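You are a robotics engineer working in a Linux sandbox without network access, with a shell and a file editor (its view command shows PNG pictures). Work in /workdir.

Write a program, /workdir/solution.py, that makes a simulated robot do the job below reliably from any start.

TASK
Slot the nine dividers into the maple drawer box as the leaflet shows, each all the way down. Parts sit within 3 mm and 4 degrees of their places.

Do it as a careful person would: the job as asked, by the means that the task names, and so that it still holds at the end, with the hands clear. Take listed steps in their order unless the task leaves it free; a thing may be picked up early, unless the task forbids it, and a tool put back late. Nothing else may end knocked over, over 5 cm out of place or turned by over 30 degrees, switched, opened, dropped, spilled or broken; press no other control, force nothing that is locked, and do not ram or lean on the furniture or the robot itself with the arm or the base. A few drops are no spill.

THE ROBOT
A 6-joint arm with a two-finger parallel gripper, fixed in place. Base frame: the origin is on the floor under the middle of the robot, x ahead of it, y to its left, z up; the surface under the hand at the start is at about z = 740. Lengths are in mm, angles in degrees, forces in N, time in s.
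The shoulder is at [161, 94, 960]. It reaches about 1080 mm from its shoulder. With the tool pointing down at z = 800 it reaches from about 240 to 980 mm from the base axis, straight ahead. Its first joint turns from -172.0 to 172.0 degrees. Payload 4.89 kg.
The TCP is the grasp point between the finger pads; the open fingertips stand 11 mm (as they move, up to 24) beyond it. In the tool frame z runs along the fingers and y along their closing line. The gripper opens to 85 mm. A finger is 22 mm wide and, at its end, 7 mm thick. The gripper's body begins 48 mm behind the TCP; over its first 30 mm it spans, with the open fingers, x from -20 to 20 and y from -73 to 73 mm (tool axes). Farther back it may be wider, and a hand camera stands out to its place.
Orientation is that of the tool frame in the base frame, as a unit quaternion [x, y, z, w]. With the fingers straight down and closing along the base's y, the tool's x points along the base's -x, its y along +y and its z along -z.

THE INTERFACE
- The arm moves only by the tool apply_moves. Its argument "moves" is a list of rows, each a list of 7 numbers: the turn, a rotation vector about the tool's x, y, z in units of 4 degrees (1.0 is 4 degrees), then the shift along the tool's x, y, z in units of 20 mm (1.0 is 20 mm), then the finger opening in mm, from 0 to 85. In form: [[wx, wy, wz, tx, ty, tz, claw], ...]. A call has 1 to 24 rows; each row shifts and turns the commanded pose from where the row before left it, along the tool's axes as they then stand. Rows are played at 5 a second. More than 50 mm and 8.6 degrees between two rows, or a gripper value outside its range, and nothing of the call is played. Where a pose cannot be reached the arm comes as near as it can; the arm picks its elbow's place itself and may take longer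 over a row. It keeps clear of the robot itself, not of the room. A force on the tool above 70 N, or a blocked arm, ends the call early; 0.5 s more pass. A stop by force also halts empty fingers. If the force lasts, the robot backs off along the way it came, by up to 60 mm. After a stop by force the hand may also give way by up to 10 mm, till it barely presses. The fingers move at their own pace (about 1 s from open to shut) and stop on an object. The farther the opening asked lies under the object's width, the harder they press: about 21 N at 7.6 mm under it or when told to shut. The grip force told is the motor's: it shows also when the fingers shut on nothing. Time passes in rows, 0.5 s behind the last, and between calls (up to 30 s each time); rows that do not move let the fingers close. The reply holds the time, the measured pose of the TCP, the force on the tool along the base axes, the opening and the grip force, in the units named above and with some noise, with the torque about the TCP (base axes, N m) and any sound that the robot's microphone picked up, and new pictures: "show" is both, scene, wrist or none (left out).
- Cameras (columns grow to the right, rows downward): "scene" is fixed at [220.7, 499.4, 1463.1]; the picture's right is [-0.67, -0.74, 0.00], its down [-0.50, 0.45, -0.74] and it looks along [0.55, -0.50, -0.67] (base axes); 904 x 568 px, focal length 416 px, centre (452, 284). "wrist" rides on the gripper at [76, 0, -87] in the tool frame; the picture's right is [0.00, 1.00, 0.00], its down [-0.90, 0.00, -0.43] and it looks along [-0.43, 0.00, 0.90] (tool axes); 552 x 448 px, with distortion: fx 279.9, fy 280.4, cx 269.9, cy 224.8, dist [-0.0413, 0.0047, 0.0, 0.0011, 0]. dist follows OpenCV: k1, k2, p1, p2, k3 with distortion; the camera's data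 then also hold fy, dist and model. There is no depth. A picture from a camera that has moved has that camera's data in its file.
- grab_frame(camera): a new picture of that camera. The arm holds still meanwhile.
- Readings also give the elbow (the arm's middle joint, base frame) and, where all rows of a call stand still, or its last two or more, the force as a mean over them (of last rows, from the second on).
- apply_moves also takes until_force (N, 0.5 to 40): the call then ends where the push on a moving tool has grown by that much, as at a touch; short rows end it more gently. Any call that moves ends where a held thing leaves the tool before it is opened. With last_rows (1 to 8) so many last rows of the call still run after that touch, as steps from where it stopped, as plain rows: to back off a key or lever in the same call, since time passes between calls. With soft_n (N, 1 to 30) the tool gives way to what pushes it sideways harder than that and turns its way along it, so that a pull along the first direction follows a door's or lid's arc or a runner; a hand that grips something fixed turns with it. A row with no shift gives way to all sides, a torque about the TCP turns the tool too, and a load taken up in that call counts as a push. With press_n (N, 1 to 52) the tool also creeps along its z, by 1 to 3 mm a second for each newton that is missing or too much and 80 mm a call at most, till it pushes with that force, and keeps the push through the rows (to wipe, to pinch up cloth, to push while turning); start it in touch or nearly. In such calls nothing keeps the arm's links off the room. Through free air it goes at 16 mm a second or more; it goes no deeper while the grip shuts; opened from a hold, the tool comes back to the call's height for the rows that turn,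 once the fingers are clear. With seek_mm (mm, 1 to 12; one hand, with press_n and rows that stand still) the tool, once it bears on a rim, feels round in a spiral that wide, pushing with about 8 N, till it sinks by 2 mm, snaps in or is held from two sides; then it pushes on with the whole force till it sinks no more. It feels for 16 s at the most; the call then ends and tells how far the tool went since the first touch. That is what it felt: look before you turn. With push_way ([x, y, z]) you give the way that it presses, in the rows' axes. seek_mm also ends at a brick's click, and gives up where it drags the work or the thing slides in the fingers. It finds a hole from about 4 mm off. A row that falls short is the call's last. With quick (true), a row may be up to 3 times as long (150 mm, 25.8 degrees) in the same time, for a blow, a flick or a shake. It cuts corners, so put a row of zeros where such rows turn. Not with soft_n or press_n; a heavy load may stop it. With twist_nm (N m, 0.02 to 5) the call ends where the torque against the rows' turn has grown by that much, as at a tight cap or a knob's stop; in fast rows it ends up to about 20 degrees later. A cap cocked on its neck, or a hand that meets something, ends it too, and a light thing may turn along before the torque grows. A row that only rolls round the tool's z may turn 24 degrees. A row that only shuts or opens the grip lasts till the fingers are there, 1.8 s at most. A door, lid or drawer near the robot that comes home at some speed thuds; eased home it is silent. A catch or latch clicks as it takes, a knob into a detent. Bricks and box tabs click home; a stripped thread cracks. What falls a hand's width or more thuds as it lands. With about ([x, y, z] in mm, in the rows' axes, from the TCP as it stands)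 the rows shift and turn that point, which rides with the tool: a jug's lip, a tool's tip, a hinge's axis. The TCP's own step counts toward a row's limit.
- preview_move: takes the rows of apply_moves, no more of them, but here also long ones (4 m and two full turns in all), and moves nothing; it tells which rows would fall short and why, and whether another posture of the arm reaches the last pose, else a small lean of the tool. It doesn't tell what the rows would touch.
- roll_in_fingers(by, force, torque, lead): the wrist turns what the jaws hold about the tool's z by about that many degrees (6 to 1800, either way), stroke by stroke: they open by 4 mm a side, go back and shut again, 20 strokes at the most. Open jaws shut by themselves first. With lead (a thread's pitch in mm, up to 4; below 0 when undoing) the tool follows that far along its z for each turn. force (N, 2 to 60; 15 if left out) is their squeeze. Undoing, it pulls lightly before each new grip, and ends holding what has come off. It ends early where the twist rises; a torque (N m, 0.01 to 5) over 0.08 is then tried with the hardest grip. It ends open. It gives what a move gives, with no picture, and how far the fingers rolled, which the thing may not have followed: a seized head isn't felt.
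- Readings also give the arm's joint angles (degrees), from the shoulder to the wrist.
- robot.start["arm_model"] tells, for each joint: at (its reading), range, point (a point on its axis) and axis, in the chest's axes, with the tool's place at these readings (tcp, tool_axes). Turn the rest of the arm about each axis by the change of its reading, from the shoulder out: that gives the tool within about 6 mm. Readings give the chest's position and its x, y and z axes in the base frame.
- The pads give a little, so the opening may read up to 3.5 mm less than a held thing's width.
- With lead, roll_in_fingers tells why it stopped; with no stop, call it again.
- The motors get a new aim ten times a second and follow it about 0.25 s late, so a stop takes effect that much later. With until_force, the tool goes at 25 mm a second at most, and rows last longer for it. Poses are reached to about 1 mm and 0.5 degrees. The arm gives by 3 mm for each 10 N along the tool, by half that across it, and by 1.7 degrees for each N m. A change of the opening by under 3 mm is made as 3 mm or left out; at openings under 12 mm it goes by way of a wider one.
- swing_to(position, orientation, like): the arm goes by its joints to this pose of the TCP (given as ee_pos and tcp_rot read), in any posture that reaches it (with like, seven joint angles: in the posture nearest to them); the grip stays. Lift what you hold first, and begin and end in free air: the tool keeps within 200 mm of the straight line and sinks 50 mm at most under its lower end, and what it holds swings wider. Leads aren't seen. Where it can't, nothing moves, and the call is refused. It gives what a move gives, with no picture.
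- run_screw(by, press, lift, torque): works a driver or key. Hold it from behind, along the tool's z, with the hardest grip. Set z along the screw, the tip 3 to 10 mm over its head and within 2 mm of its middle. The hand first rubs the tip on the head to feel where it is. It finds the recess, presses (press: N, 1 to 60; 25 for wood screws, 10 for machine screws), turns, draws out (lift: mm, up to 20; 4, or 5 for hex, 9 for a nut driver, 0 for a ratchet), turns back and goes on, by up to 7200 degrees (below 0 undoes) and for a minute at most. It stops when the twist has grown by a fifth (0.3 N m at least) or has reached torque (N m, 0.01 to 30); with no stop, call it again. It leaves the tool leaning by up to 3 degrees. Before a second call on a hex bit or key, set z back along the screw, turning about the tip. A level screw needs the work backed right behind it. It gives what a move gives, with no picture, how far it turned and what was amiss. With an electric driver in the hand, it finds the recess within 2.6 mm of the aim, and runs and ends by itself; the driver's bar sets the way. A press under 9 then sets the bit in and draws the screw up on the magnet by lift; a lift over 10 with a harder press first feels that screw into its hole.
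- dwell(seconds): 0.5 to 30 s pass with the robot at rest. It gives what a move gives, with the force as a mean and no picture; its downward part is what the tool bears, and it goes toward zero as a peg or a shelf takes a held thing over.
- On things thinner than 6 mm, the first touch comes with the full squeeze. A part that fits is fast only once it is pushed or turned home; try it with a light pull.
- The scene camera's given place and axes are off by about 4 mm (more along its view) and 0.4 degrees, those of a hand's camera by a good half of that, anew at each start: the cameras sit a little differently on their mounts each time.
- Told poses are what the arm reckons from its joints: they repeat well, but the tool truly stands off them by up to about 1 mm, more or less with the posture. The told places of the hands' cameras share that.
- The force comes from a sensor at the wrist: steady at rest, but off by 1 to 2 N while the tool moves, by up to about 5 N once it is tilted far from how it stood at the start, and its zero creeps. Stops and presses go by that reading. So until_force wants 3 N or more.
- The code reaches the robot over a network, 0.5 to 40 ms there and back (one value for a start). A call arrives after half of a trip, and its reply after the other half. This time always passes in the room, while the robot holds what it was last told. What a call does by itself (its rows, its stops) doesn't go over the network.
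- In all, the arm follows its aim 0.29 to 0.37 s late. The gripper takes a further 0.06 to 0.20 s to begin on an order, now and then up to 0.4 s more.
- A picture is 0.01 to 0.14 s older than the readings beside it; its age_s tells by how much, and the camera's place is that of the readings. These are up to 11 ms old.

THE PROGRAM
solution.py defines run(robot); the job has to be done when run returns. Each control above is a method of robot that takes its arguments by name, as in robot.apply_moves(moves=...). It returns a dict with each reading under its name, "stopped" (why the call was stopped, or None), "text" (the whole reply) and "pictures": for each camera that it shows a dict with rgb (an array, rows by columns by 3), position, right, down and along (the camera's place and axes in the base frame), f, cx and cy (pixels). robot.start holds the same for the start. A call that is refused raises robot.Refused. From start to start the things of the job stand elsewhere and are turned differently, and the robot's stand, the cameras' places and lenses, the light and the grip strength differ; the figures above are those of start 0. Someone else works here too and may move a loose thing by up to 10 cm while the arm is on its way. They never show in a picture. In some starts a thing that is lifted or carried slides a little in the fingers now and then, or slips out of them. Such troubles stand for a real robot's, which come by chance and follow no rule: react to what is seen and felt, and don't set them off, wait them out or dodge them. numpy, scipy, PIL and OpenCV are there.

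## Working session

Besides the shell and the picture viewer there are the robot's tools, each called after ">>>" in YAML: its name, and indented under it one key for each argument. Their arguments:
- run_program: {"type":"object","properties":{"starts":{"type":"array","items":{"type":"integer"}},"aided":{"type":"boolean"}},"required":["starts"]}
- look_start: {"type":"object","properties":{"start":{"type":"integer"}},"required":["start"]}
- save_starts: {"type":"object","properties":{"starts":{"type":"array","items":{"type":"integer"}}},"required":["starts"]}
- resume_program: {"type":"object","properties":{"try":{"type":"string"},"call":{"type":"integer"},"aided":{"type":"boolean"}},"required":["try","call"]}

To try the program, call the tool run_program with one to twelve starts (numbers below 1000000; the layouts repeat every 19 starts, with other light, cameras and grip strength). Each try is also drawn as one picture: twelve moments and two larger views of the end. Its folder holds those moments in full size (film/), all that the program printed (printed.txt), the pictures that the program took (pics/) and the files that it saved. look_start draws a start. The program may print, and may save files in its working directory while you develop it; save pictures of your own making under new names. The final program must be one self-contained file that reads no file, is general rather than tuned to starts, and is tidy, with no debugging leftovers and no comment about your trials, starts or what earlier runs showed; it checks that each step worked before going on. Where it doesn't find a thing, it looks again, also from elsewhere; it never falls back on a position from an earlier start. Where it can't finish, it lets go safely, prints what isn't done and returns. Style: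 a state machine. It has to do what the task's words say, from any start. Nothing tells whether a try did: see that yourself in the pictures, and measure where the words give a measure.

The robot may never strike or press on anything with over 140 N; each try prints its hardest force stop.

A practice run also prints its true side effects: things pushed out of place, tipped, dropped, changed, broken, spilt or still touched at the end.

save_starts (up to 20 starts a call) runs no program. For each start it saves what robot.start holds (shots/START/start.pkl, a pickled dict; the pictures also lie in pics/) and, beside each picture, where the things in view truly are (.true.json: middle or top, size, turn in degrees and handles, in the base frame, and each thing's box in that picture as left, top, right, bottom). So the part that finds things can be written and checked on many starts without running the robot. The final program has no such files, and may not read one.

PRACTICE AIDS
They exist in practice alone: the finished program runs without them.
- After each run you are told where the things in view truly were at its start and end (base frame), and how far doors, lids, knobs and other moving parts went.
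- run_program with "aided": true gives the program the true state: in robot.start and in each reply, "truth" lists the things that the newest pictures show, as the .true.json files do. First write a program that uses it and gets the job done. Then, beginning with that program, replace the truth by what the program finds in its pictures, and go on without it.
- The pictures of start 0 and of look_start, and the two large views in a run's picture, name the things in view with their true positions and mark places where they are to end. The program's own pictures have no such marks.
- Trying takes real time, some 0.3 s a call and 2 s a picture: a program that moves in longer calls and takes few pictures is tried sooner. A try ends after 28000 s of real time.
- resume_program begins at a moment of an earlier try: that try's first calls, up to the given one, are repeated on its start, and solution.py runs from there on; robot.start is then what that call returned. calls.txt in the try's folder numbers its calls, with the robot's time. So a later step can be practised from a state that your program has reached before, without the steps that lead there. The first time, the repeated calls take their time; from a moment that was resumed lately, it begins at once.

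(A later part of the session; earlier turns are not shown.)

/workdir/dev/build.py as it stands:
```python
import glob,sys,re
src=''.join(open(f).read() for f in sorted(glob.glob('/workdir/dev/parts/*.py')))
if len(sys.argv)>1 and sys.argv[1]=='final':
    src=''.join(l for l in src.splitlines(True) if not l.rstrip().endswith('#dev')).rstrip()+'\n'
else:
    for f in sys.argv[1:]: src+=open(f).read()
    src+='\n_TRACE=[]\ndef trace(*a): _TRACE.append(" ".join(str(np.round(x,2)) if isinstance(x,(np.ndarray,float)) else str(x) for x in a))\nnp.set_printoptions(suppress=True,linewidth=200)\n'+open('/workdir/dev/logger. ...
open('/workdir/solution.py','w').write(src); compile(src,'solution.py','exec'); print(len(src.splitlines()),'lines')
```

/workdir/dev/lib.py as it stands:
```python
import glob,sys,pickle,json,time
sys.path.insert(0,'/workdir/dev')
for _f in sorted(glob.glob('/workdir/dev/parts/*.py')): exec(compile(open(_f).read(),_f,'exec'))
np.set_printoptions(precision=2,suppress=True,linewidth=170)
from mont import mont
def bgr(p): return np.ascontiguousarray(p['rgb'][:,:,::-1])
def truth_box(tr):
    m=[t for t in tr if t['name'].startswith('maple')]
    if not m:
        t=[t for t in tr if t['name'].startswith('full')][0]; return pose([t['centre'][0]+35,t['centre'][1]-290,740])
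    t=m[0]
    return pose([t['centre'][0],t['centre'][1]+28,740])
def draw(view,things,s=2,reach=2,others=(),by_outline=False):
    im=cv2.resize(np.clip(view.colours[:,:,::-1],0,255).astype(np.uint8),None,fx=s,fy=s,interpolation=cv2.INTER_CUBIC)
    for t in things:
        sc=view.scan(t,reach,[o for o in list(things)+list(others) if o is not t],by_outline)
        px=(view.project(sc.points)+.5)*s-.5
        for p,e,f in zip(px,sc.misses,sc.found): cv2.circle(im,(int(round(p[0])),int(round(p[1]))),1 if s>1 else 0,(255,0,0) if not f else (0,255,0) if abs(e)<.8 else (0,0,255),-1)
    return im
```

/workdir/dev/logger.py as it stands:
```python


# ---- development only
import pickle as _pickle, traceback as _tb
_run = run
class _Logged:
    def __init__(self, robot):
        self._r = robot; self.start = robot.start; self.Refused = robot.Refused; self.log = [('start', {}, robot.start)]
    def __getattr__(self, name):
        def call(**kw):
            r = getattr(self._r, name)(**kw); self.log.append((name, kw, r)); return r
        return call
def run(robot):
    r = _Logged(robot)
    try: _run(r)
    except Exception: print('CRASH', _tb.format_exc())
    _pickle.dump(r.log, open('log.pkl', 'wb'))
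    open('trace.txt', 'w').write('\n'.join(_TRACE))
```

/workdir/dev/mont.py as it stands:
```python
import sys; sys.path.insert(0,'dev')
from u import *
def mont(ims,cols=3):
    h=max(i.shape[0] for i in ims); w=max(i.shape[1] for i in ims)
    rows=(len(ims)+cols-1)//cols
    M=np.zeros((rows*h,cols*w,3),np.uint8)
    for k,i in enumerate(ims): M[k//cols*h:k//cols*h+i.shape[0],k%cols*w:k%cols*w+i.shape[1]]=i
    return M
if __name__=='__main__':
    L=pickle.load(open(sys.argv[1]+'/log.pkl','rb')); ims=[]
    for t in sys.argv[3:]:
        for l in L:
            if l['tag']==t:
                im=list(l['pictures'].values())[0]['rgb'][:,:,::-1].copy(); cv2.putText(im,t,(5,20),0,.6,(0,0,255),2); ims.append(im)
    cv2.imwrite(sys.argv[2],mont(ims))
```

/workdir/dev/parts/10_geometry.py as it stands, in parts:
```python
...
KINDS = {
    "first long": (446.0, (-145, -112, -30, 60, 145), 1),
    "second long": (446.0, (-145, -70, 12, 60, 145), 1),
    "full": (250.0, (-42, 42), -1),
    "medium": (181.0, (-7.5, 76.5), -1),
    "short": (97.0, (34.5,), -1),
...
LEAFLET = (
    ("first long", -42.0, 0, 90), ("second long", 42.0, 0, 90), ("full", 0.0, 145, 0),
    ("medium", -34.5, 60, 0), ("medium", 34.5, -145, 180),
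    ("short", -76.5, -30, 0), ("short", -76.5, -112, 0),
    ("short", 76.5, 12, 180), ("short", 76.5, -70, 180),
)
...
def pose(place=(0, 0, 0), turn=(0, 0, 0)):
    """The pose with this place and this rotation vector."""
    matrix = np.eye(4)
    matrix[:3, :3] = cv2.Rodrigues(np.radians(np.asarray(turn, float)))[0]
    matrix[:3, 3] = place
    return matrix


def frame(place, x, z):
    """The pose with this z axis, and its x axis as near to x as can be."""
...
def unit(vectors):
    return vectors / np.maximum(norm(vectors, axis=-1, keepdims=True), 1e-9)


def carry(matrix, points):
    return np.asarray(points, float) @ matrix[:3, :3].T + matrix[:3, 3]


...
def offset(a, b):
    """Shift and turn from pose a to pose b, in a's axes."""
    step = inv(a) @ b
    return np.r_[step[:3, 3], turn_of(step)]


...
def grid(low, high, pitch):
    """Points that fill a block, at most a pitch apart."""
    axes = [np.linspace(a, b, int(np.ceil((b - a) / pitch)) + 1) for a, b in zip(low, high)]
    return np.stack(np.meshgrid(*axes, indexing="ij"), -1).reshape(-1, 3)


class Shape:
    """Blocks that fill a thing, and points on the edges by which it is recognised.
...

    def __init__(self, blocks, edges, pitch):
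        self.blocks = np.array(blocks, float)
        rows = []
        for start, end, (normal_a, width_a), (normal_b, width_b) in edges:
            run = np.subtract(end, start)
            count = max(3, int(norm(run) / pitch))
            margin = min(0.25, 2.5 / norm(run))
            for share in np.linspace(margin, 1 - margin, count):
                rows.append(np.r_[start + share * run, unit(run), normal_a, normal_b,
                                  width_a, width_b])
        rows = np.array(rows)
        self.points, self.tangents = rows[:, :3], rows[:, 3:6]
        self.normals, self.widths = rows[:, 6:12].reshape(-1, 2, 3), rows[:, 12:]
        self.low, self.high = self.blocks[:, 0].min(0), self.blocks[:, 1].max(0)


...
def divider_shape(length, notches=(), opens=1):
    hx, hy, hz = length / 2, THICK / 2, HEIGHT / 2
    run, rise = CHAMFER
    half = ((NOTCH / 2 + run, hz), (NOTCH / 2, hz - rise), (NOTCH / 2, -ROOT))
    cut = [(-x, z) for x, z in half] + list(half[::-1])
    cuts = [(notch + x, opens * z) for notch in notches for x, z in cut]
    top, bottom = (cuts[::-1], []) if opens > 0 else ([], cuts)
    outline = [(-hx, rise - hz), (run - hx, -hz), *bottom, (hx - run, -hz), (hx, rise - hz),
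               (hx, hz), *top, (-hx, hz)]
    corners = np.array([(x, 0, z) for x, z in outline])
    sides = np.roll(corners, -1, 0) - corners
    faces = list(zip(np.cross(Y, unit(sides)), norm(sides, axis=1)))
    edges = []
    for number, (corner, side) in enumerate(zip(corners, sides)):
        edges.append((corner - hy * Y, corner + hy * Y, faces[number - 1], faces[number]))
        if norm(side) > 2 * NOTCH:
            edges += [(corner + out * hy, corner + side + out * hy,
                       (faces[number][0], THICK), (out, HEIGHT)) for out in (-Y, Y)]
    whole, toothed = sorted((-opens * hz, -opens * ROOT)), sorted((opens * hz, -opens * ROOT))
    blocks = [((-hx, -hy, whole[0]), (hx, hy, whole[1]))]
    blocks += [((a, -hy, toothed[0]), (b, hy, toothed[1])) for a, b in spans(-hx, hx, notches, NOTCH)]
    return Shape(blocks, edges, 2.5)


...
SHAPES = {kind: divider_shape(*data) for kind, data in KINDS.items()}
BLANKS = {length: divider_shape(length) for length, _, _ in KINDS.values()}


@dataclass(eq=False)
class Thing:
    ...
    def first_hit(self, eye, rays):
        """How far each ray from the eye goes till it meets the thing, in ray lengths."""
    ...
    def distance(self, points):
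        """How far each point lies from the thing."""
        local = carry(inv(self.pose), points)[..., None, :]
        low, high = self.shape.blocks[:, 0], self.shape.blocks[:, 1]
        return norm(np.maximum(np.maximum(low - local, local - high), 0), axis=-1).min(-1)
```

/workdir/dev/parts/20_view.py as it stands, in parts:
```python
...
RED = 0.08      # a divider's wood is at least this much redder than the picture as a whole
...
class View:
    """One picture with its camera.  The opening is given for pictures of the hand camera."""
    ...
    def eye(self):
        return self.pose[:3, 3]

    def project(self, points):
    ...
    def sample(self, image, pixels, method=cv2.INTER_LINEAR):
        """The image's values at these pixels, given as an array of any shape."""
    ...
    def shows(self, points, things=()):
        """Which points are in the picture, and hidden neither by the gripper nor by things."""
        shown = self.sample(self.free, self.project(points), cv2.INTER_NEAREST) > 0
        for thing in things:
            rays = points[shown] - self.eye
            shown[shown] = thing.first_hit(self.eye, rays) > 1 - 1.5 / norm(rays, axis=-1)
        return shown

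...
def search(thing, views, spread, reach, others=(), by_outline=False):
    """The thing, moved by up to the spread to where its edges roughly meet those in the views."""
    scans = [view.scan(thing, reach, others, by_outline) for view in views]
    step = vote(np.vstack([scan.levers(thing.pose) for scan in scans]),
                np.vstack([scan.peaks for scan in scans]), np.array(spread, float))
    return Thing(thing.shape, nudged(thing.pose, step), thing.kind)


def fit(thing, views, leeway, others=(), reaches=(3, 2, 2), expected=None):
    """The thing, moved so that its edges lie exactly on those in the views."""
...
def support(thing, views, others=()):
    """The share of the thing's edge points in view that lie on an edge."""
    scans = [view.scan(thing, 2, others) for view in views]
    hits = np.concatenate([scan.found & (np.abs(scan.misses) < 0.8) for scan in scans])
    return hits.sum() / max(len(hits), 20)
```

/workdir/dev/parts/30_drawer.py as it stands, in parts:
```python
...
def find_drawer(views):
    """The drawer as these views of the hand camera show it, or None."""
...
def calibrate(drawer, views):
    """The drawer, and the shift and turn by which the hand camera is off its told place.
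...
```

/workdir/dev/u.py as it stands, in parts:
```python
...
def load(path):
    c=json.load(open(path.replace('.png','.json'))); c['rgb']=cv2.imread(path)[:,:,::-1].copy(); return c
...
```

```bash
cd /workdir
cat > dev/parts/40_dividers.py <<'E'
def red_points(points, views, drawer, known, blur=0):
    """The points that look red from all sides, where no known divider is in the line of sight."""
    covers = [Thing(COVERS[KINDS[thing.kind][0]], thing.pose) for thing in known]
    red, plain = np.zeros((2, len(points)), int)
    for view in views:
        redness = ndimage.maximum_filter(view.redness, blur) if blur else view.redness
        index = np.flatnonzero(plain < 3)
        index = index[view.shows(points[index], [drawer])]
        for cover in covers:
            index = index[np.isinf(cover.first_hit(view.eye, points[index] - view.eye))]
        is_red = view.sample(redness, view.project(points[index])) > RED * (1.4 if blur else 1)
        red[index[is_red]] += 1
        plain[index[~is_red]] += 1
    return points[(red >= 3) & (plain < 3) & (plain * 6 <= red)]


def red_lumps(views, drawer, known):
    """Clouds of points, largest first, in which dividers lie that are not known yet."""
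    corner = drawer.pose[:3, 3] - (405, 675, 0)
    points = grid(corner + Z * 5.5, corner + (810, 1350, 158.5), 9)
    points = red_points(points, views, drawer, known, blur=7)
    points = (points[:, None] + grid([-3] * 3, [3] * 3, 3)).reshape(-1, 3)
    points = red_points(points, views, drawer, known)
    if not len(points):
        return []
    cells = tuple(np.int32((points - points.min(0)) / 6 + 0.1).T)
    filled = np.zeros(np.max(cells, 1) + 1, bool)
    filled[cells] = True
    labels = ndimage.label(filled, np.ones((3, 3, 3)))[0][cells]
    sizes = np.bincount(labels)
    return [points[labels == label] for label in np.argsort(-sizes) if sizes[label] > 150]


def slabs(lump):
    """Poses and lengths of flat plates in the cloud, the clearest first."""
    chance = np.random.default_rng(0)
    some = lump[chance.permutation(len(lump))[:2500]]
    a, b, c = some[chance.integers(len(some), size=(3, 900))]
    normals = unit(np.cross(b - a, np.vstack([(c - a)[:600], np.tile(Z, (300, 1))])))
    normals[:30] = Z
    gaps = np.abs(normals @ some.T - (normals * a).sum(1, keepdims=True))
    inside = gaps < 4
    merit = inside.sum(1) - 0.7 * ((gaps > 5) & (gaps < 9)).sum(1) - 1e9 * (norm(normals, axis=1) < 0.5)
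    for _ in range(3):
        best = np.argmax(merit)
        points = lump[np.abs((lump - a[best]) @ normals[best]) < 4.5]
        if merit[best] < -1e6 or len(points) < 100:
            return
        merit[(inside & inside[best]).sum(1) > 0.5 * inside.sum(1)] = -1e9
        middle = points.mean(0)
        axes = np.linalg.svd(points - middle, full_matrices=False)[2]
        flat = np.int32(((points - middle) @ axes[:2].T + 1000) / 3)
        filled = np.zeros(flat.max(0) + 1, np.uint8)
        filled[tuple(flat.T)] = 1
        labels = ndimage.label(cv2.morphologyEx(filled, cv2.MORPH_CLOSE, np.ones((5, 5))))[0]
        labels = labels[tuple(flat.T)]
        points = points[labels == np.bincount(labels).argmax()]
        centre, sizes, angle = cv2.minAreaRect(np.float32((points - middle) @ axes[:2].T))
        angle = np.radians(angle + (90 if sizes[1] > sizes[0] else 0))
        along = np.cos(angle) * axes[0] + np.sin(angle) * axes[1]
        yield frame(middle + centre @ axes[:2], along, np.cross(along, axes[2])), max(sizes)


def face_points(thing, xs, zs):
    return carry(thing.pose, np.stack(np.broadcast_arrays(xs, 0.0, zs), -1))


def redness_of(thing, views, others):
    """How much of the divider's face is red, in the view that shows it least so but one."""
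    xs = np.linspace(thing.shape.low[0] + 4, thing.shape.high[0] - 4, 24)
    points = face_points(thing, xs[:, None], np.linspace(-22, 22, 5)).reshape(-1, 3)
    shares = []
    for view in views:
        shown = view.shows(points, others)
        if shown.sum() > 30:
            shares.append(np.mean(view.sample(view.redness, view.project(points[shown])) > RED))
    return np.percentile(shares, 25) if shares else np.nan


def read_notches(blank, views, others):
    """The divider of this outline, by where its notches are, and how sure that is."""
    length = 2 * blank.shape.high[0]

    def contrast(x, z):
        points = face_points(blank, x + np.array([0, -1.5, 1.5, -8, 8])[:, None],
                             z * np.array([4, 8, 12, 16, 20]))
        marks = []
        for view in views:
            ray = unit(carry(inv(blank.pose), view.eye) - X * x)
            shown = view.shows(points.reshape(-1, 3), others).reshape(5, 5).all(0)
            if abs(ray[1]) > 0.25 and abs(ray[0]) < 1.2 * abs(ray[1]) and shown.sum() > 1:
                colours = view.sample(view.logs, view.project(points[:, shown]))
                apart = norm(colours[:3, None] - colours[3:], axis=-1).min(1).max(0)
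                marks.append(np.sort(apart)[-2])
        return np.mean(sorted(marks)[-2:]) if marks else np.nan

    readings = []
    for kind, (size, notches, opens) in KINDS.items():
        for sx, sz in itertools.product((1, -1) if kind != "full" else (1,), (1, -1)):
            if size == length:
                places = {(sx * notch, sz * opens) for notch in notches}
                turned = blank.pose @ np.diag([sx, sx * sz, sz, 1])
                readings.append((Thing(SHAPES[kind], turned, kind), places))
    marks = {place: contrast(*place) for place in set().union(*(places for _, places in readings))}
    evidence = {place: np.nan_to_num(np.clip(mark / 0.25 - 1, -1, 1)) for place, mark in marks.items()}
    scores = np.array([sum(evidence[place] for place in places) for _, places in readings])
    second, first = np.argsort(scores)[-2:]
    trace("marks", {k: round(float(v), 2) for k, v in sorted(marks.items())}) #dev
    return readings[first][0], scores[first] - scores[second]


def explain(lump, views, others):
    """A divider that lies in the cloud and how sure its way round is, or None."""
    for place, size in slabs(lump):
        found = []
        for length in sorted(BLANKS, key=lambda length: abs(np.log(length / size)))[:2]:
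            spare = abs(length - size) / 2
            for shift in (0,) if spare < 12 else (-spare, spare):
                blank = Thing(BLANKS[length], place @ pose(X * shift))
                swing = 600 / length
                blank = search(blank, views, (12, 6, 8, 10, swing, swing), 14, others, True)
                blank = fit(blank, views, (5, 5, 5, 5, 3, 3), others, (3, 3, 2, 2))
                share, red = support(blank, views, others), redness_of(blank, views, others)
                trace("try", length, size, offset(np.eye(4), blank.pose), share, red) #dev
                if share > 0.55 and red > 0.75 and not any(overlap(blank, o) for o in others):
                    found.append((share, blank))
            if found:
                divider, sureness = read_notches(max(found, key=lambda f: f[0])[1], views, others)
                return fit(divider, views, (2, 2, 2, 2, 1, 1), others, (2, 2)), sureness
    return None


def overlap(divider, other):
    """Whether the divider would share much of its room with the other thing."""
    points = grid(divider.shape.low * (1, 0, 1), divider.shape.high * (1, 0, 1), 8)
    return np.mean(other.distance(carry(divider.pose, points)) < 1) > 0.25


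def find_dividers(views, drawer, known):
    """Dividers besides the known ones, each with its sureness, and the red lumps left over."""
    found = {}
    while True:
        lumps = red_lumps(views, drawer, [*known, *found])
        before = len(found)
        for lump in lumps[:12]:
            for _ in range(4):
                result = len(lump) > 150 and explain(lump, views, [drawer, *known, *found])
                if not result:
                    break
                found[result[0]] = result[1]
                lump = lump[result[0].distance(lump) > 12]
        if len(found) == before or len(known) + len(found) >= len(LEAFLET):
            return found, lumps if len(found) == before else []


E
python3 - <<'E'
s=open('/workdir/dev/parts/10_geometry.py').read()
s=s.replace("""for length, _, _ in KINDS.values()}
""","""for length, _, _ in KINDS.values()}
COVERS = {length: Shape([(blank.low - 3, blank.high + 3)]) for length, blank in BLANKS.items()}
""").replace("def __init__(self, blocks, edges, pitch):","def __init__(self, blocks, edges=(), pitch=2.5):").replace("rows = np.array(rows)\n","rows = np.reshape(rows, (-1, 14))\n").replace("return Shape(blocks, edges, 2.5)","return Shape(blocks, edges)")
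open('/workdir/dev/parts/10_geometry.py','w').write(s)
s=open('/workdir/dev/lib.py').read()
s+='''
VERB=[False]
def trace(*a):
    if VERB[0]: print(*[np.round(x,2) if isinstance(x,(np.ndarray,float)) else x for x in a])
def views_of(L):
    return [View(r['pictures']['wrist'],r['grip_width']) for n,k,r in L[1:] if 'wrist' in r.get('pictures',{})]
def true_pose(t):
    return pose(t['centre'],[0,0,t['yaw']])
'''
open('/workdir/dev/lib.py','w').write(s)
E
cat > dev/t7.py <<'E'
from lib import *
VERB[0]=len(sys.argv)>2
for d in sorted(glob.glob(sys.argv[1])):
    L=pickle.load(open(d+'/log.pkl','rb')); vs=views_of(L)
    dr,m=calibrate(find_drawer(vs[:1]),vs)
    tr=[t for t in L[0][2]['truth'] if 'divider' in t['name']]
    t=time.time(); 
    if VERB[0]: lumps=red_lumps(vs,dr,[]); print(time.time()-t,[(len(l),l.mean(0).round(),np.ptp(l,axis=0)) for l in lumps])
    f,lumps=find_dividers(vs,dr,[]); print(d,len(f),[(len(l),l.mean(0).round()) for l in lumps],round(time.time()-t,1))
    E=[]
    for th,s in f.items():
        t=min(tr,key=lambda t:norm(t['centre']-th.pose[:3,3])); P=true_pose(t)
        if 'long' in th.kind: P=P@pose(turn=Z*180)
        e=offset(P,th.pose)
        if th.kind=='full' and abs(e[5])>90: e=offset(P@pose(turn=Z*180),th.pose)
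        E.append(np.r_[abs(e),-s])
        if VERB[0] or abs(e).max()>2.5 or s<1: print('   ',th.kind,e,round(s,2))
    print('   max',np.max(E,0))
E
python3 dev/t7.py runs/010_start0 v
```

```text
1.017793893814087 [(5459, array([560., 107., 779.]), array([ 20.8, 420. ,  99. ])), (1897, array([704., 400., 786.]), array([228.53,  15.  ,  48.  ])), (1634, array([718., 449., 784.]), array([148.42,  21.  ,  60.  ])), (1507, array([525., 197., 767.]), array([  6., 231.,  60.])), (1321, array([692., 500., 781.]), array([178.02,  12.  ,  60.  ])), (687, array([ 620., -302.,  778.]), array([86.11, 12.  , 51.  ])), (671, array([ 781., -301.,  780.]), array([92.01,  9.  , 51.  ]))]
try 446.0 420.0 [560.99 110.28 773.14 127.17 127.19   0.07] 0.79 0.91
try 446.0 420.0 [560.97 112.71 773.13 127.19 127.18   0.03] 0.76 0.9
marks {(-145, -1): 0.86, (-145, 1): 0.32, (-112, -1): 1.18, (-112, 1): 0.38, (-70, -1): 0.04, (-70, 1): 0.08, (-60, -1): 0.04, (-60, 1): 0.09, (-30, -1): 1.37, (-30, 1): 0.2, (-12, -1): 0.03, (-12, 1): 0.04, (12, -1): 0.05, (12, 1): 0.04, (30, -1): 0.05, (30, 1): 0.05, (60, -1): 1.14, (60, 1): 0.29, (70, -1): 0.06, (70, 1): 0.09, (112, -1): 0.06, (112, 1): 0.08, (145, -1): 0.99, (145, 1): 0.23}
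try 97.0 72.0 [ 554.54   23.99  821.29 -124.42  126.87   -0.81] 0.42 0.6
try 97.0 72.0 [ 554.27    1.62  821.12 -124.85  126.75   -0.69] 0.42 0.59
try 181.0 72.0 [ 557.14   75.69  821.38 -123.53  123.85   -7.17] 0.34 0.39
try 181.0 72.0 [ 554.03  -42.84  820.7  -125.49  126.58   -1.36] 0.4 0.51
try 250.0 228.53 [699.02 400.63 773.37   1.14   0.01  -0.07] 0.8 0.52
try 181.0 228.53 [689.72 400.69 773.46   1.21  -0.04  -0.08] 0.66 0.59
try 181.0 228.53 [718.88 400.68 773.42   1.27   0.12  -0.07] 0.68 0.61
try 97.0 60.46 [ 774.83  400.46  773.33   -0.5  -179.65   -1.67] 0.69 0.54
try 97.0 60.46 [ 750.6   400.62  773.4    -0.12 -179.68   -1.95] 0.59 0.58
try 181.0 60.46 [ 830.31  401.26  768.96    1.31 -175.18   -1.32] 0.39 0.43
try 181.0 60.46 [ 721.48  402.47  784.9    -3.48 -170.35    1.82] 0.42 0.59
try 181.0 150.16 [698.89 449.97 773.26 179.8   -0.06   0.06] 0.72 0.77
try 181.0 150.16 [721.61 446.84 773.57 173.34   0.06  -0.18] 0.54 0.8
marks {(-76.5, -1): 0.07, (-76.5, 1): 0.12, (-7.5, -1): 0.06, (-7.5, 1): 1.38, (7.5, -1): 0.1, (7.5, 1): 0.37, (76.5, -1): 0.06, (76.5, 1): 1.1}
try 250.0 222.02 [525.29 170.   772.98 127.09 126.99   0.46] 0.77 0.76
try 250.0 222.02 [525.22 208.39 772.92 127.03 127.11   0.36] 0.8 0.68
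marks {(-42, -1): 0.05, (-42, 1): 0.05, (42, -1): 0.04, (42, 1): 0.05}
try 181.0 178.78 [698.89 500.84 773.01   0.09  -2.65 179.92] 0.72 0.9
marks {(-76.5, -1): 1.09, (-76.5, 1): 0.05, (-7.5, -1): 0.15, (-7.5, 1): 0.04, (7.5, -1): 0.81, (7.5, 1): 0.04, (76.5, -1): 0.11, (76.5, 1): 0.05}
try 97.0 86.17 [ 629.03 -299.76  773.19    0.14    1.06  179.89] 0.82 0.87
marks {(-34.5, -1): 1.61, (-34.5, 1): 0.04, (34.5, -1): 0.12, (34.5, 1): 0.05}
try 97.0 92.01 [ 778.95 -300.12  772.75   -1.23    0.08   -0.06] 0.8 0.91
marks {(-34.5, -1): 0.48, (-34.5, 1): 0.05, (34.5, -1): 0.46, (34.5, 1): 0.04}
try 181.0 210.73 [ 709.53  400.64  773.46 -178.82    0.11    0.13] 0.67 0.61
try 181.0 210.73 [ 733.19  400.56  773.44 -178.9     0.17    0.19] 0.73 0.59
try 250.0 210.73 [ 699.11  400.63  773.41 -178.86    0.11   -0.02] 0.8 0.52
try 250.0 210.73 [ 723.44  400.64  773.37 -178.8     0.12    0.14] 0.66 0.56
runs/010_start0 6 [(1484, array([712., 399., 785.]))] 8.0
    first long [ 0.28  1.02  0.21 -0.09  0.05  0.01] 3.63
    medium [-1.07 -0.05  0.25 -0.25 -0.02 -0.04] 2.05
    full [60.68  0.71 -0.04 -0.46  0.01 -0.05] 0.03
    medium [-1.04  0.68  0.08  1.36  0.07 -0.05] 2.99
    short [-0.94  0.33  0.16 -0.51  0.1  -0.13] 1.51
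    short [ -1.04   0.06  -0.25   0.04   1.27 179.9 ] 0.09
   max [ 60.68   1.02   0.25   1.36   1.27 179.9   -0.03]
```

```bash
cd /workdir && cat > dev/t8.py <<'E'
from lib import *
L=pickle.load(open(sys.argv[1]+'/log.pkl','rb')); vs=views_of(L); ims=[]
for i in map(int,sys.argv[2:]):
    v=vs[i]; im=np.uint8(v.colours[:330,:,::-1]).copy(); ims.append(im)
    r=np.uint8(np.clip(v.redness[:330]*600+60,0,255))[...,None].repeat(3,2); r[(v.redness[:330]>RED),0]=0; ims.append(r)
cv2.imwrite('v/t.png',mont(ims,4))
E
python3 dev/t8.py runs/010_start0 1 3 4 6 8 9 10 11
```

```text
(no output)
```

View /workdir/v/t.png

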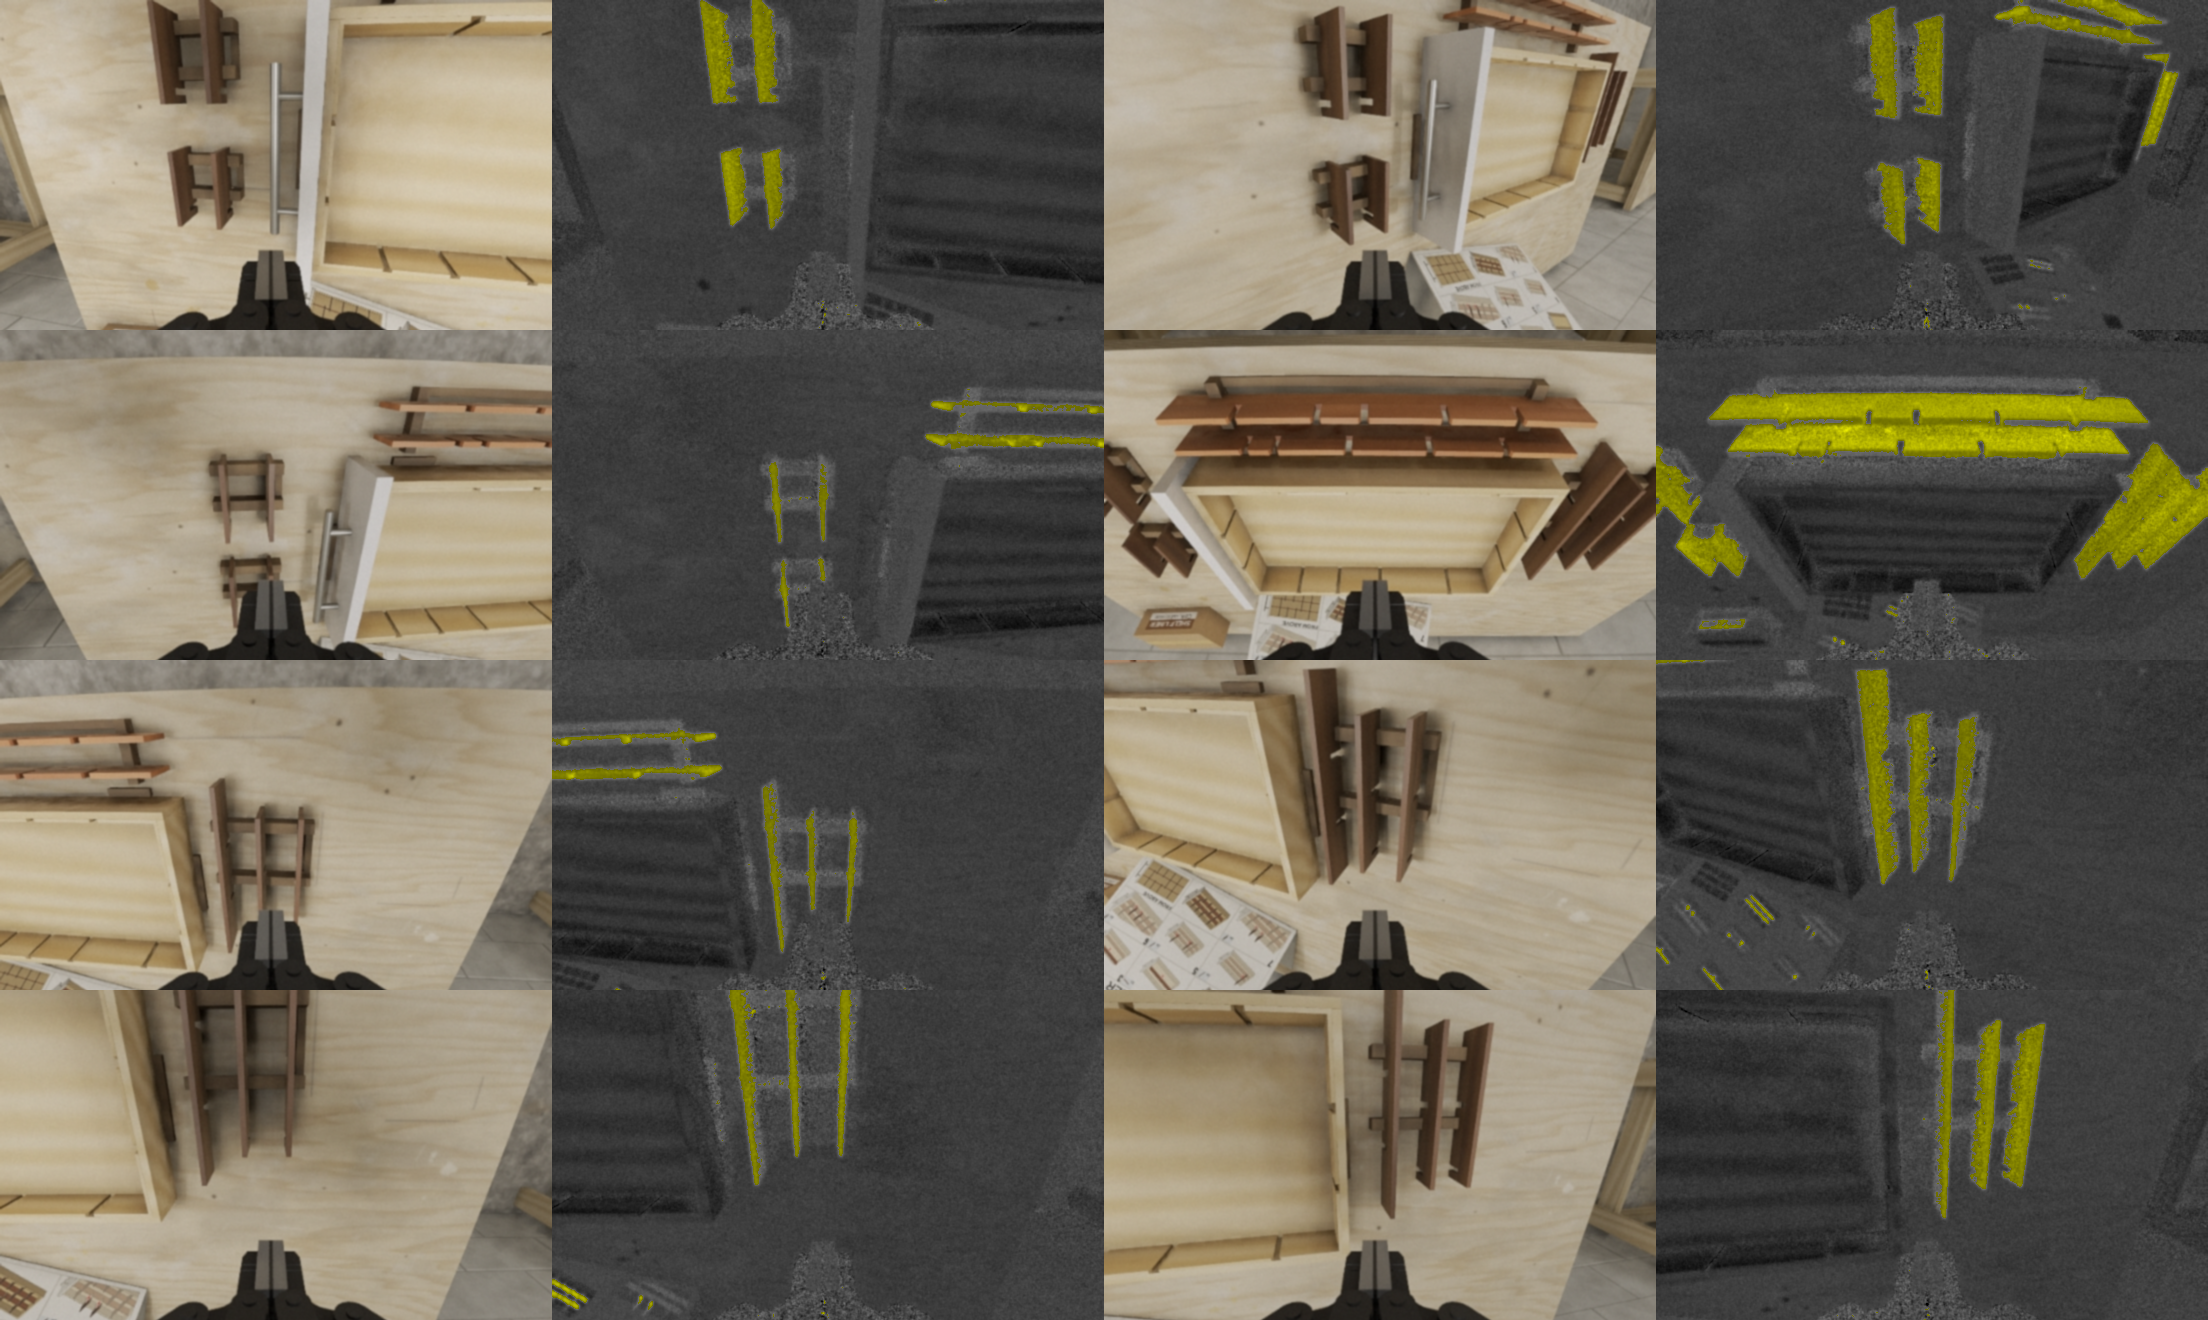

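```bash
cd /workdir && cat > dev/t9.py <<'E'
from lib import *
L=pickle.load(open('runs/010_start0/log.pkl','rb')); vs=views_of(L)
dr,m=calibrate(find_drawer(vs[:1]),vs); ims=[]
for P,l in [(pose([699,400.6,773.3]),250),(pose([629,-244.7,773.3]),97)]:
  th=Thing(BLANKS[l],P)
  xs = np.linspace(th.shape.low[0] + 4, th.shape.high[0] - 4, 24)
  pts = face_points(th, xs[:, None], np.linspace(-22, 22, 5)).reshape(-1, 3)
  for i,v in enumerate(vs):
    s=v.shows(pts,[dr])
    if s.sum()>30:
        r=v.sample(v.redness,v.project(pts[s])); print(i,s.sum(),np.mean(r>RED).round(2),np.percentile(r,[10,50,90]))
        if np.mean(r>RED)<.7:
            im=np.uint8(v.colours[:,:,::-1]).copy()
            for p in v.project(pts[s]): im[int(p[1]+.5),int(p[0]+.5)]=(0,255,0)
            ims.append(im)
cv2.imwrite('v/t.png',mont(ims,3))
E
python3 dev/t9.py
```

```text
0 116 0.97 [0.1  0.13 0.14]
3 31 0.26 [0.04 0.05 0.1 ]
5 58 1.0 [0.1  0.12 0.15]
6 120 0.85 [0.07 0.11 0.14]
7 105 0.81 [0.07 0.1  0.13]
8 90 0.5 [0.05 0.08 0.11]
9 120 0.78 [0.06 0.11 0.13]
10 92 0.51 [0.05 0.08 0.11]
11 116 0.55 [0.06 0.08 0.12]
1 119 0.91 [0.08 0.11 0.13]
2 56 0.34 [0.06 0.08 0.09]
3 120 0.81 [0.05 0.11 0.13]
4 120 0.82 [0.08 0.09 0.11]
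5 120 0.89 [0.08 0.12 0.14]
6 92 0.84 [0.05 0.11 0.14]
```

View /workdir/v/t.png

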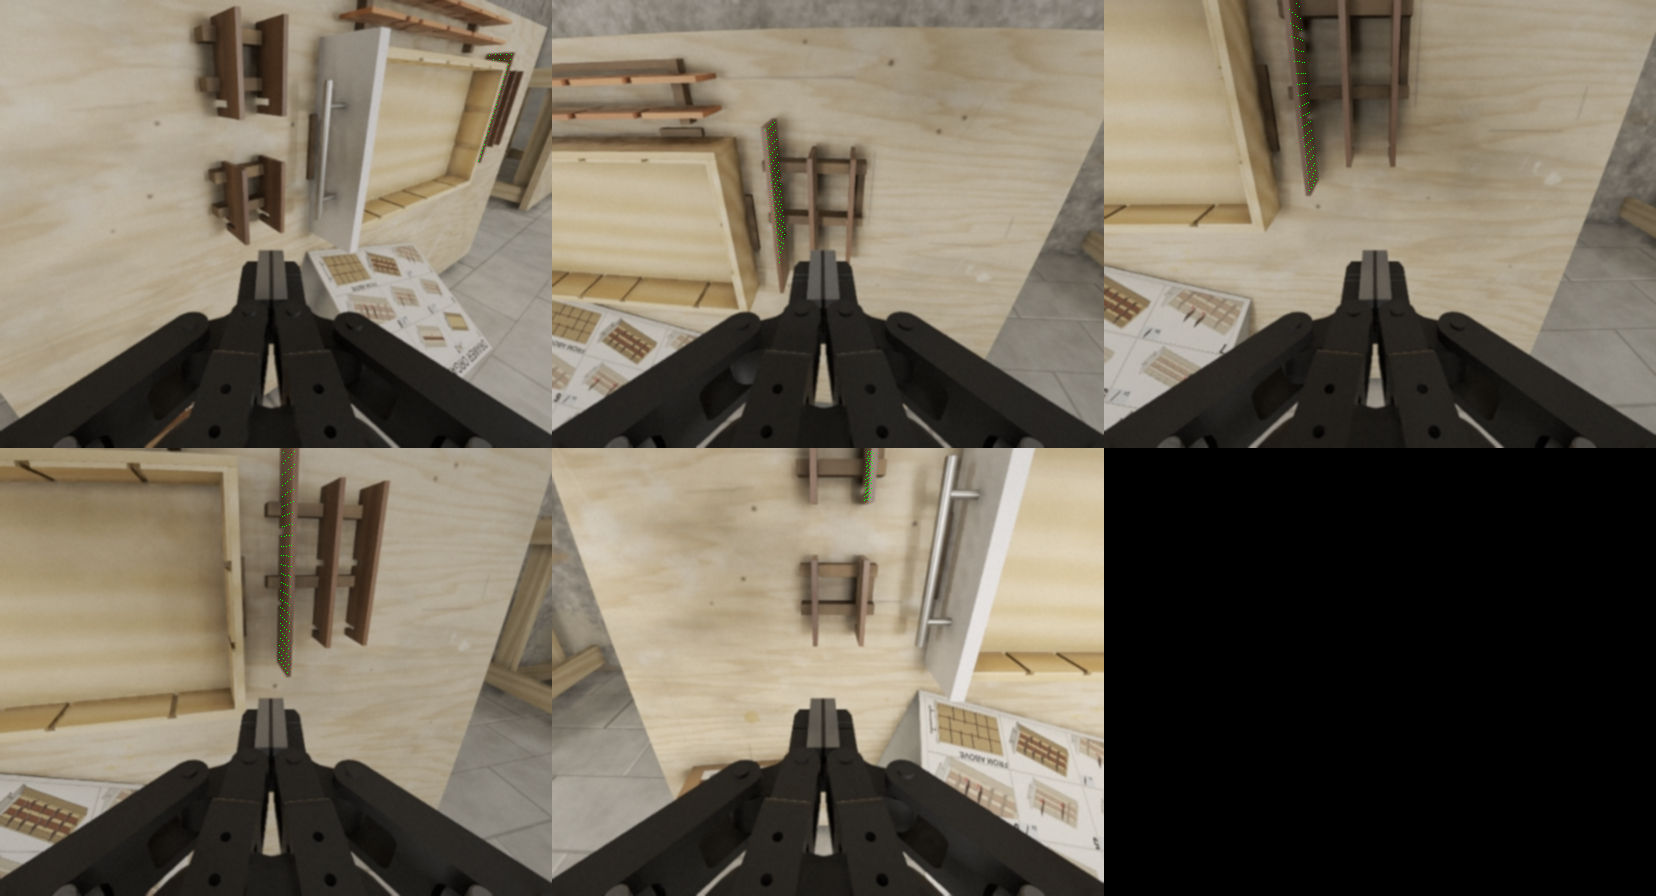

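```bash
cd /workdir && cat > dev/t9.py <<'E'
from lib import *
S={}
for d in sorted(glob.glob('runs/010_*')):
  L=pickle.load(open(d+'/log.pkl','rb')); vs=views_of(L)
  dr,m=calibrate(find_drawer(vs[:1]),vs); B=truth_box(L[0][2]['truth']); C=dr.pose@inv(B)
  tr=[t for t in L[0][2]['truth'] if 'divider' in t['name']]
  ths=[Thing(BLANKS[t['size'][0]],C@true_pose(t)) for t in tr]
  row={}
  for v in vs:
    base=np.median(v.logs[v.free&(v.colours[...,1]>np.median(v.colours[...,1][v.free]))],0)
    def add(k,P,oth):
        s=v.shows(P,oth)
        if s.sum()>5: row.setdefault(k,[]).append(v.sample(v.logs,v.project(P[s]))-base)
    for t in ths:
        l=t.shape.high[0]; xs=np.linspace(-l+5,l-5,30); k='cherry' if l>200 else 'walnut'
        add(k,face_points(t,xs[:,None],np.array([-5,5,15.]) if k=='walnut' else np.array([-12,-5.])).reshape(-1,3),[dr])
        add(k+'top',face_points(t,xs,28.),[dr])
    add('table',carry(dr.pose,np.r_[grid((-200,450,0),(100,520,0),20),grid((-200,-520,0),(100,-470,0),20)]),[dr]+ths)
    add('floor',carry(dr.pose,grid((-110,-210,12),(110,210,12),20)),[dr]+ths)
    add('wall',carry(dr.pose,grid((-130,233,5),(130,233,70),10)),[dr]+ths)
    add('rack',carry(dr.pose,np.r_[grid((-209-10,-170,8),(-209-10,170,8),10)]),[dr]+ths)
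  for k in row: S.setdefault(k,[]).append(np.vstack(row[k]))
pickle.dump(S,open('dev/col.pkl','wb'))
for k,l in S.items():
    print(k)
    a=np.vstack(l); rg=a[:,0]-a[:,1]; gb=a[:,1]-a[:,2]
    for n,x in (('rg',rg),('gb',gb),('lum',a[:,1]),('red',rg-.6*gb),('red.3',rg-.3*gb)): print('   ',n,np.percentile(x,[2,10,50,90,98]))
    print('    per start',np.array([np.median(a[:,0]-1.6*a[:,1]+.6*a[:,2]) for a in l]))
E
python3 dev/t9.py
```

```text
walnut
    rg [0.09 0.14 0.23 0.28 0.3 ]
    gb [0.01 0.06 0.19 0.25 0.28]
    lum [-1.33 -1.21 -0.97 -0.46 -0.36]
    red [0.07 0.09 0.12 0.15 0.17]
    red.3 [0.08 0.12 0.17 0.21 0.23]
    per start [0.12 0.11 0.11 0.11 0.11 0.12 0.12 0.11 0.12 0.11 0.12 0.11]
walnuttop
    rg [0.06 0.09 0.15 0.19 0.2 ]
    gb [-0.01  0.02  0.07  0.12  0.14]
    lum [-0.73 -0.62 -0.45 -0.31 -0.25]
    red [0.05 0.08 0.11 0.13 0.14]
    red.3 [0.06 0.09 0.13 0.16 0.17]
    per start [0.12 0.11 0.1  0.1  0.09 0.11 0.11 0.1  0.1  0.1  0.12 0.11]
floor
    rg [-0.01 -0.01  0.01  0.04  0.06]
    gb [-0.02 -0.    0.05  0.11  0.16]
    lum [-0.26 -0.12  0.01  0.06  0.09]
    red [-0.04 -0.03 -0.02 -0.    0.01]
    red.3 [-0.01 -0.01 -0.    0.01  0.02]
    per start [-0.01 -0.02 -0.02 -0.01 -0.01 -0.02 -0.02 -0.01 -0.01 -0.02 -0.02 -0.01]
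table
    rg [-0.02 -0.01  0.    0.02  0.04]
    gb [-0.03 -0.02 -0.    0.03  0.05]
    lum [-0.17 -0.1  -0.02  0.03  0.05]
    red [-0.01 -0.01  0.    0.01  0.02]
    red.3 [-0.01 -0.01  0.    0.01  0.02]
    per start [ 0.  0. -0.  0.  0.  0.  0.  0.  0. -0.  0.  0.]
cherry
    rg [0.11 0.14 0.26 0.37 0.4 ]
    gb [0.08 0.12 0.21 0.32 0.36]
    lum [-1.44 -1.27 -0.75 -0.16 -0.1 ]
    red [0.05 0.07 0.13 0.19 0.21]
    red.3 [0.08 0.11 0.2  0.28 0.3 ]
    per start [0.13 0.13 0.12 0.13 0.13 0.13 0.14 0.13 0.14 0.13 0.14 0.14]
cherrytop
    rg [0.07 0.11 0.16 0.25 0.35]
    gb [0.04 0.08 0.14 0.21 0.3 ]
    lum [-0.93 -0.44 -0.18 -0.09 -0.05]
    red [0.02 0.04 0.08 0.13 0.18]
    red.3 [0.05 0.08 0.12 0.19 0.27]
    per start [0.1  0.08 0.07 0.08 0.06 0.08 0.07 0.08 0.07 0.07 0.08 0.09]
rack
    rg [0.07 0.08 0.1  0.13 0.17]
    gb [0.05 0.07 0.09 0.12 0.15]
    lum [-1.11 -0.77 -0.58 -0.47 -0.4 ]
    red [0.02 0.03 0.05 0.06 0.08]
    red.3 [0.05 0.06 0.07 0.09 0.12]
    per start [0.05 0.05 0.04 0.04 0.04 0.05 0.05 0.05 0.05 0.04 0.05 0.04]
wall
    rg [0.04 0.06 0.09 0.15 0.17]
    gb [0.09 0.14 0.2  0.25 0.27]
    lum [-1.03 -0.82 -0.3  -0.17 -0.12]
    red [-0.05 -0.04 -0.02  0.01  0.04]
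    red.3 [0.01 0.01 0.03 0.08 0.1 ]
    per start [-0.01 -0.03 -0.03 -0.03 -0.03 -0.02 -0.02 -0.03 -0.02 -0.03 -0.02 -0.02]
```

```bash
cd /workdir && python3 - <<'E'
import pickle,numpy as np
np.set_printoptions(precision=3,suppress=True,linewidth=170)
S=pickle.load(open('dev/col.pkl','rb'))
for a_,b_ in [(.45,.03),(.4,.04),(.35,.05),(.5,.02)]:
    print(a_,b_)
    for k,l in S.items():
        a=np.vstack(l); x=a[:,0]-a[:,1]-a_*(a[:,1]-a[:,2])+b_*a[:,1]; print('   %-10s'%k,np.percentile(x,[2,10,50,90,98]))
L=pickle.load(open('runs/010_start0/log.pkl','rb')); im=L[7][2]['pictures']['wrist']['rgb']; print(im.dtype,im[80,250],im[110,250],im[20,250])
E
```

```text
0.45 0.03
   walnut     [0.063 0.084 0.115 0.142 0.163]
   walnuttop  [0.051 0.073 0.104 0.126 0.137]
   floor      [-0.027 -0.02  -0.009  0.001  0.006]
   table      [-0.009 -0.005  0.001  0.007  0.016]
   cherry     [0.063 0.083 0.139 0.203 0.222]
   cherrytop  [0.037 0.055 0.09  0.151 0.197]
   rack       [0.019 0.027 0.043 0.058 0.069]
   wall       [-0.026 -0.019 -0.006  0.022  0.042]
0.4 0.04
   walnut     [0.061 0.083 0.115 0.142 0.161]
   walnuttop  [0.049 0.071 0.103 0.125 0.136]
   floor      [-0.021 -0.016 -0.006  0.002  0.007]
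   table      [-0.009 -0.005  0.001  0.006  0.015]
   cherry     [0.067 0.087 0.14  0.207 0.229]
   cherrytop  [0.039 0.06  0.096 0.157 0.204]
   rack       [0.016 0.025 0.042 0.057 0.067]
   wall       [-0.017 -0.012  0.     0.027  0.043]
0.35 0.05
   walnut     [0.059 0.081 0.115 0.143 0.159]
   walnuttop  [0.047 0.069 0.102 0.123 0.134]
   floor      [-0.017 -0.012 -0.004  0.003  0.008]
   table      [-0.009 -0.005  0.001  0.006  0.015]
   cherry     [0.072 0.09  0.143 0.212 0.236]
   cherrytop  [0.039 0.065 0.101 0.162 0.211]
   rack       [0.012 0.023 0.041 0.056 0.066]
   wall       [-0.009 -0.004  0.007  0.031  0.044]
0.5 0.02
   walnut     [0.065 0.085 0.115 0.143 0.165]
   walnuttop  [0.052 0.074 0.105 0.128 0.139]
   floor      [-0.032 -0.024 -0.011 -0.     0.006]
   table      [-0.01  -0.005  0.001  0.008  0.017]
   cherry     [0.058 0.079 0.136 0.199 0.218]
   cherrytop  [0.034 0.05  0.085 0.145 0.192]
   rack       [0.021 0.028 0.044 0.06  0.071]
   wall       [-0.035 -0.027 -0.012  0.019  0.042]
uint8 [128  81  49] [83 50 31] [177 166 145]
```

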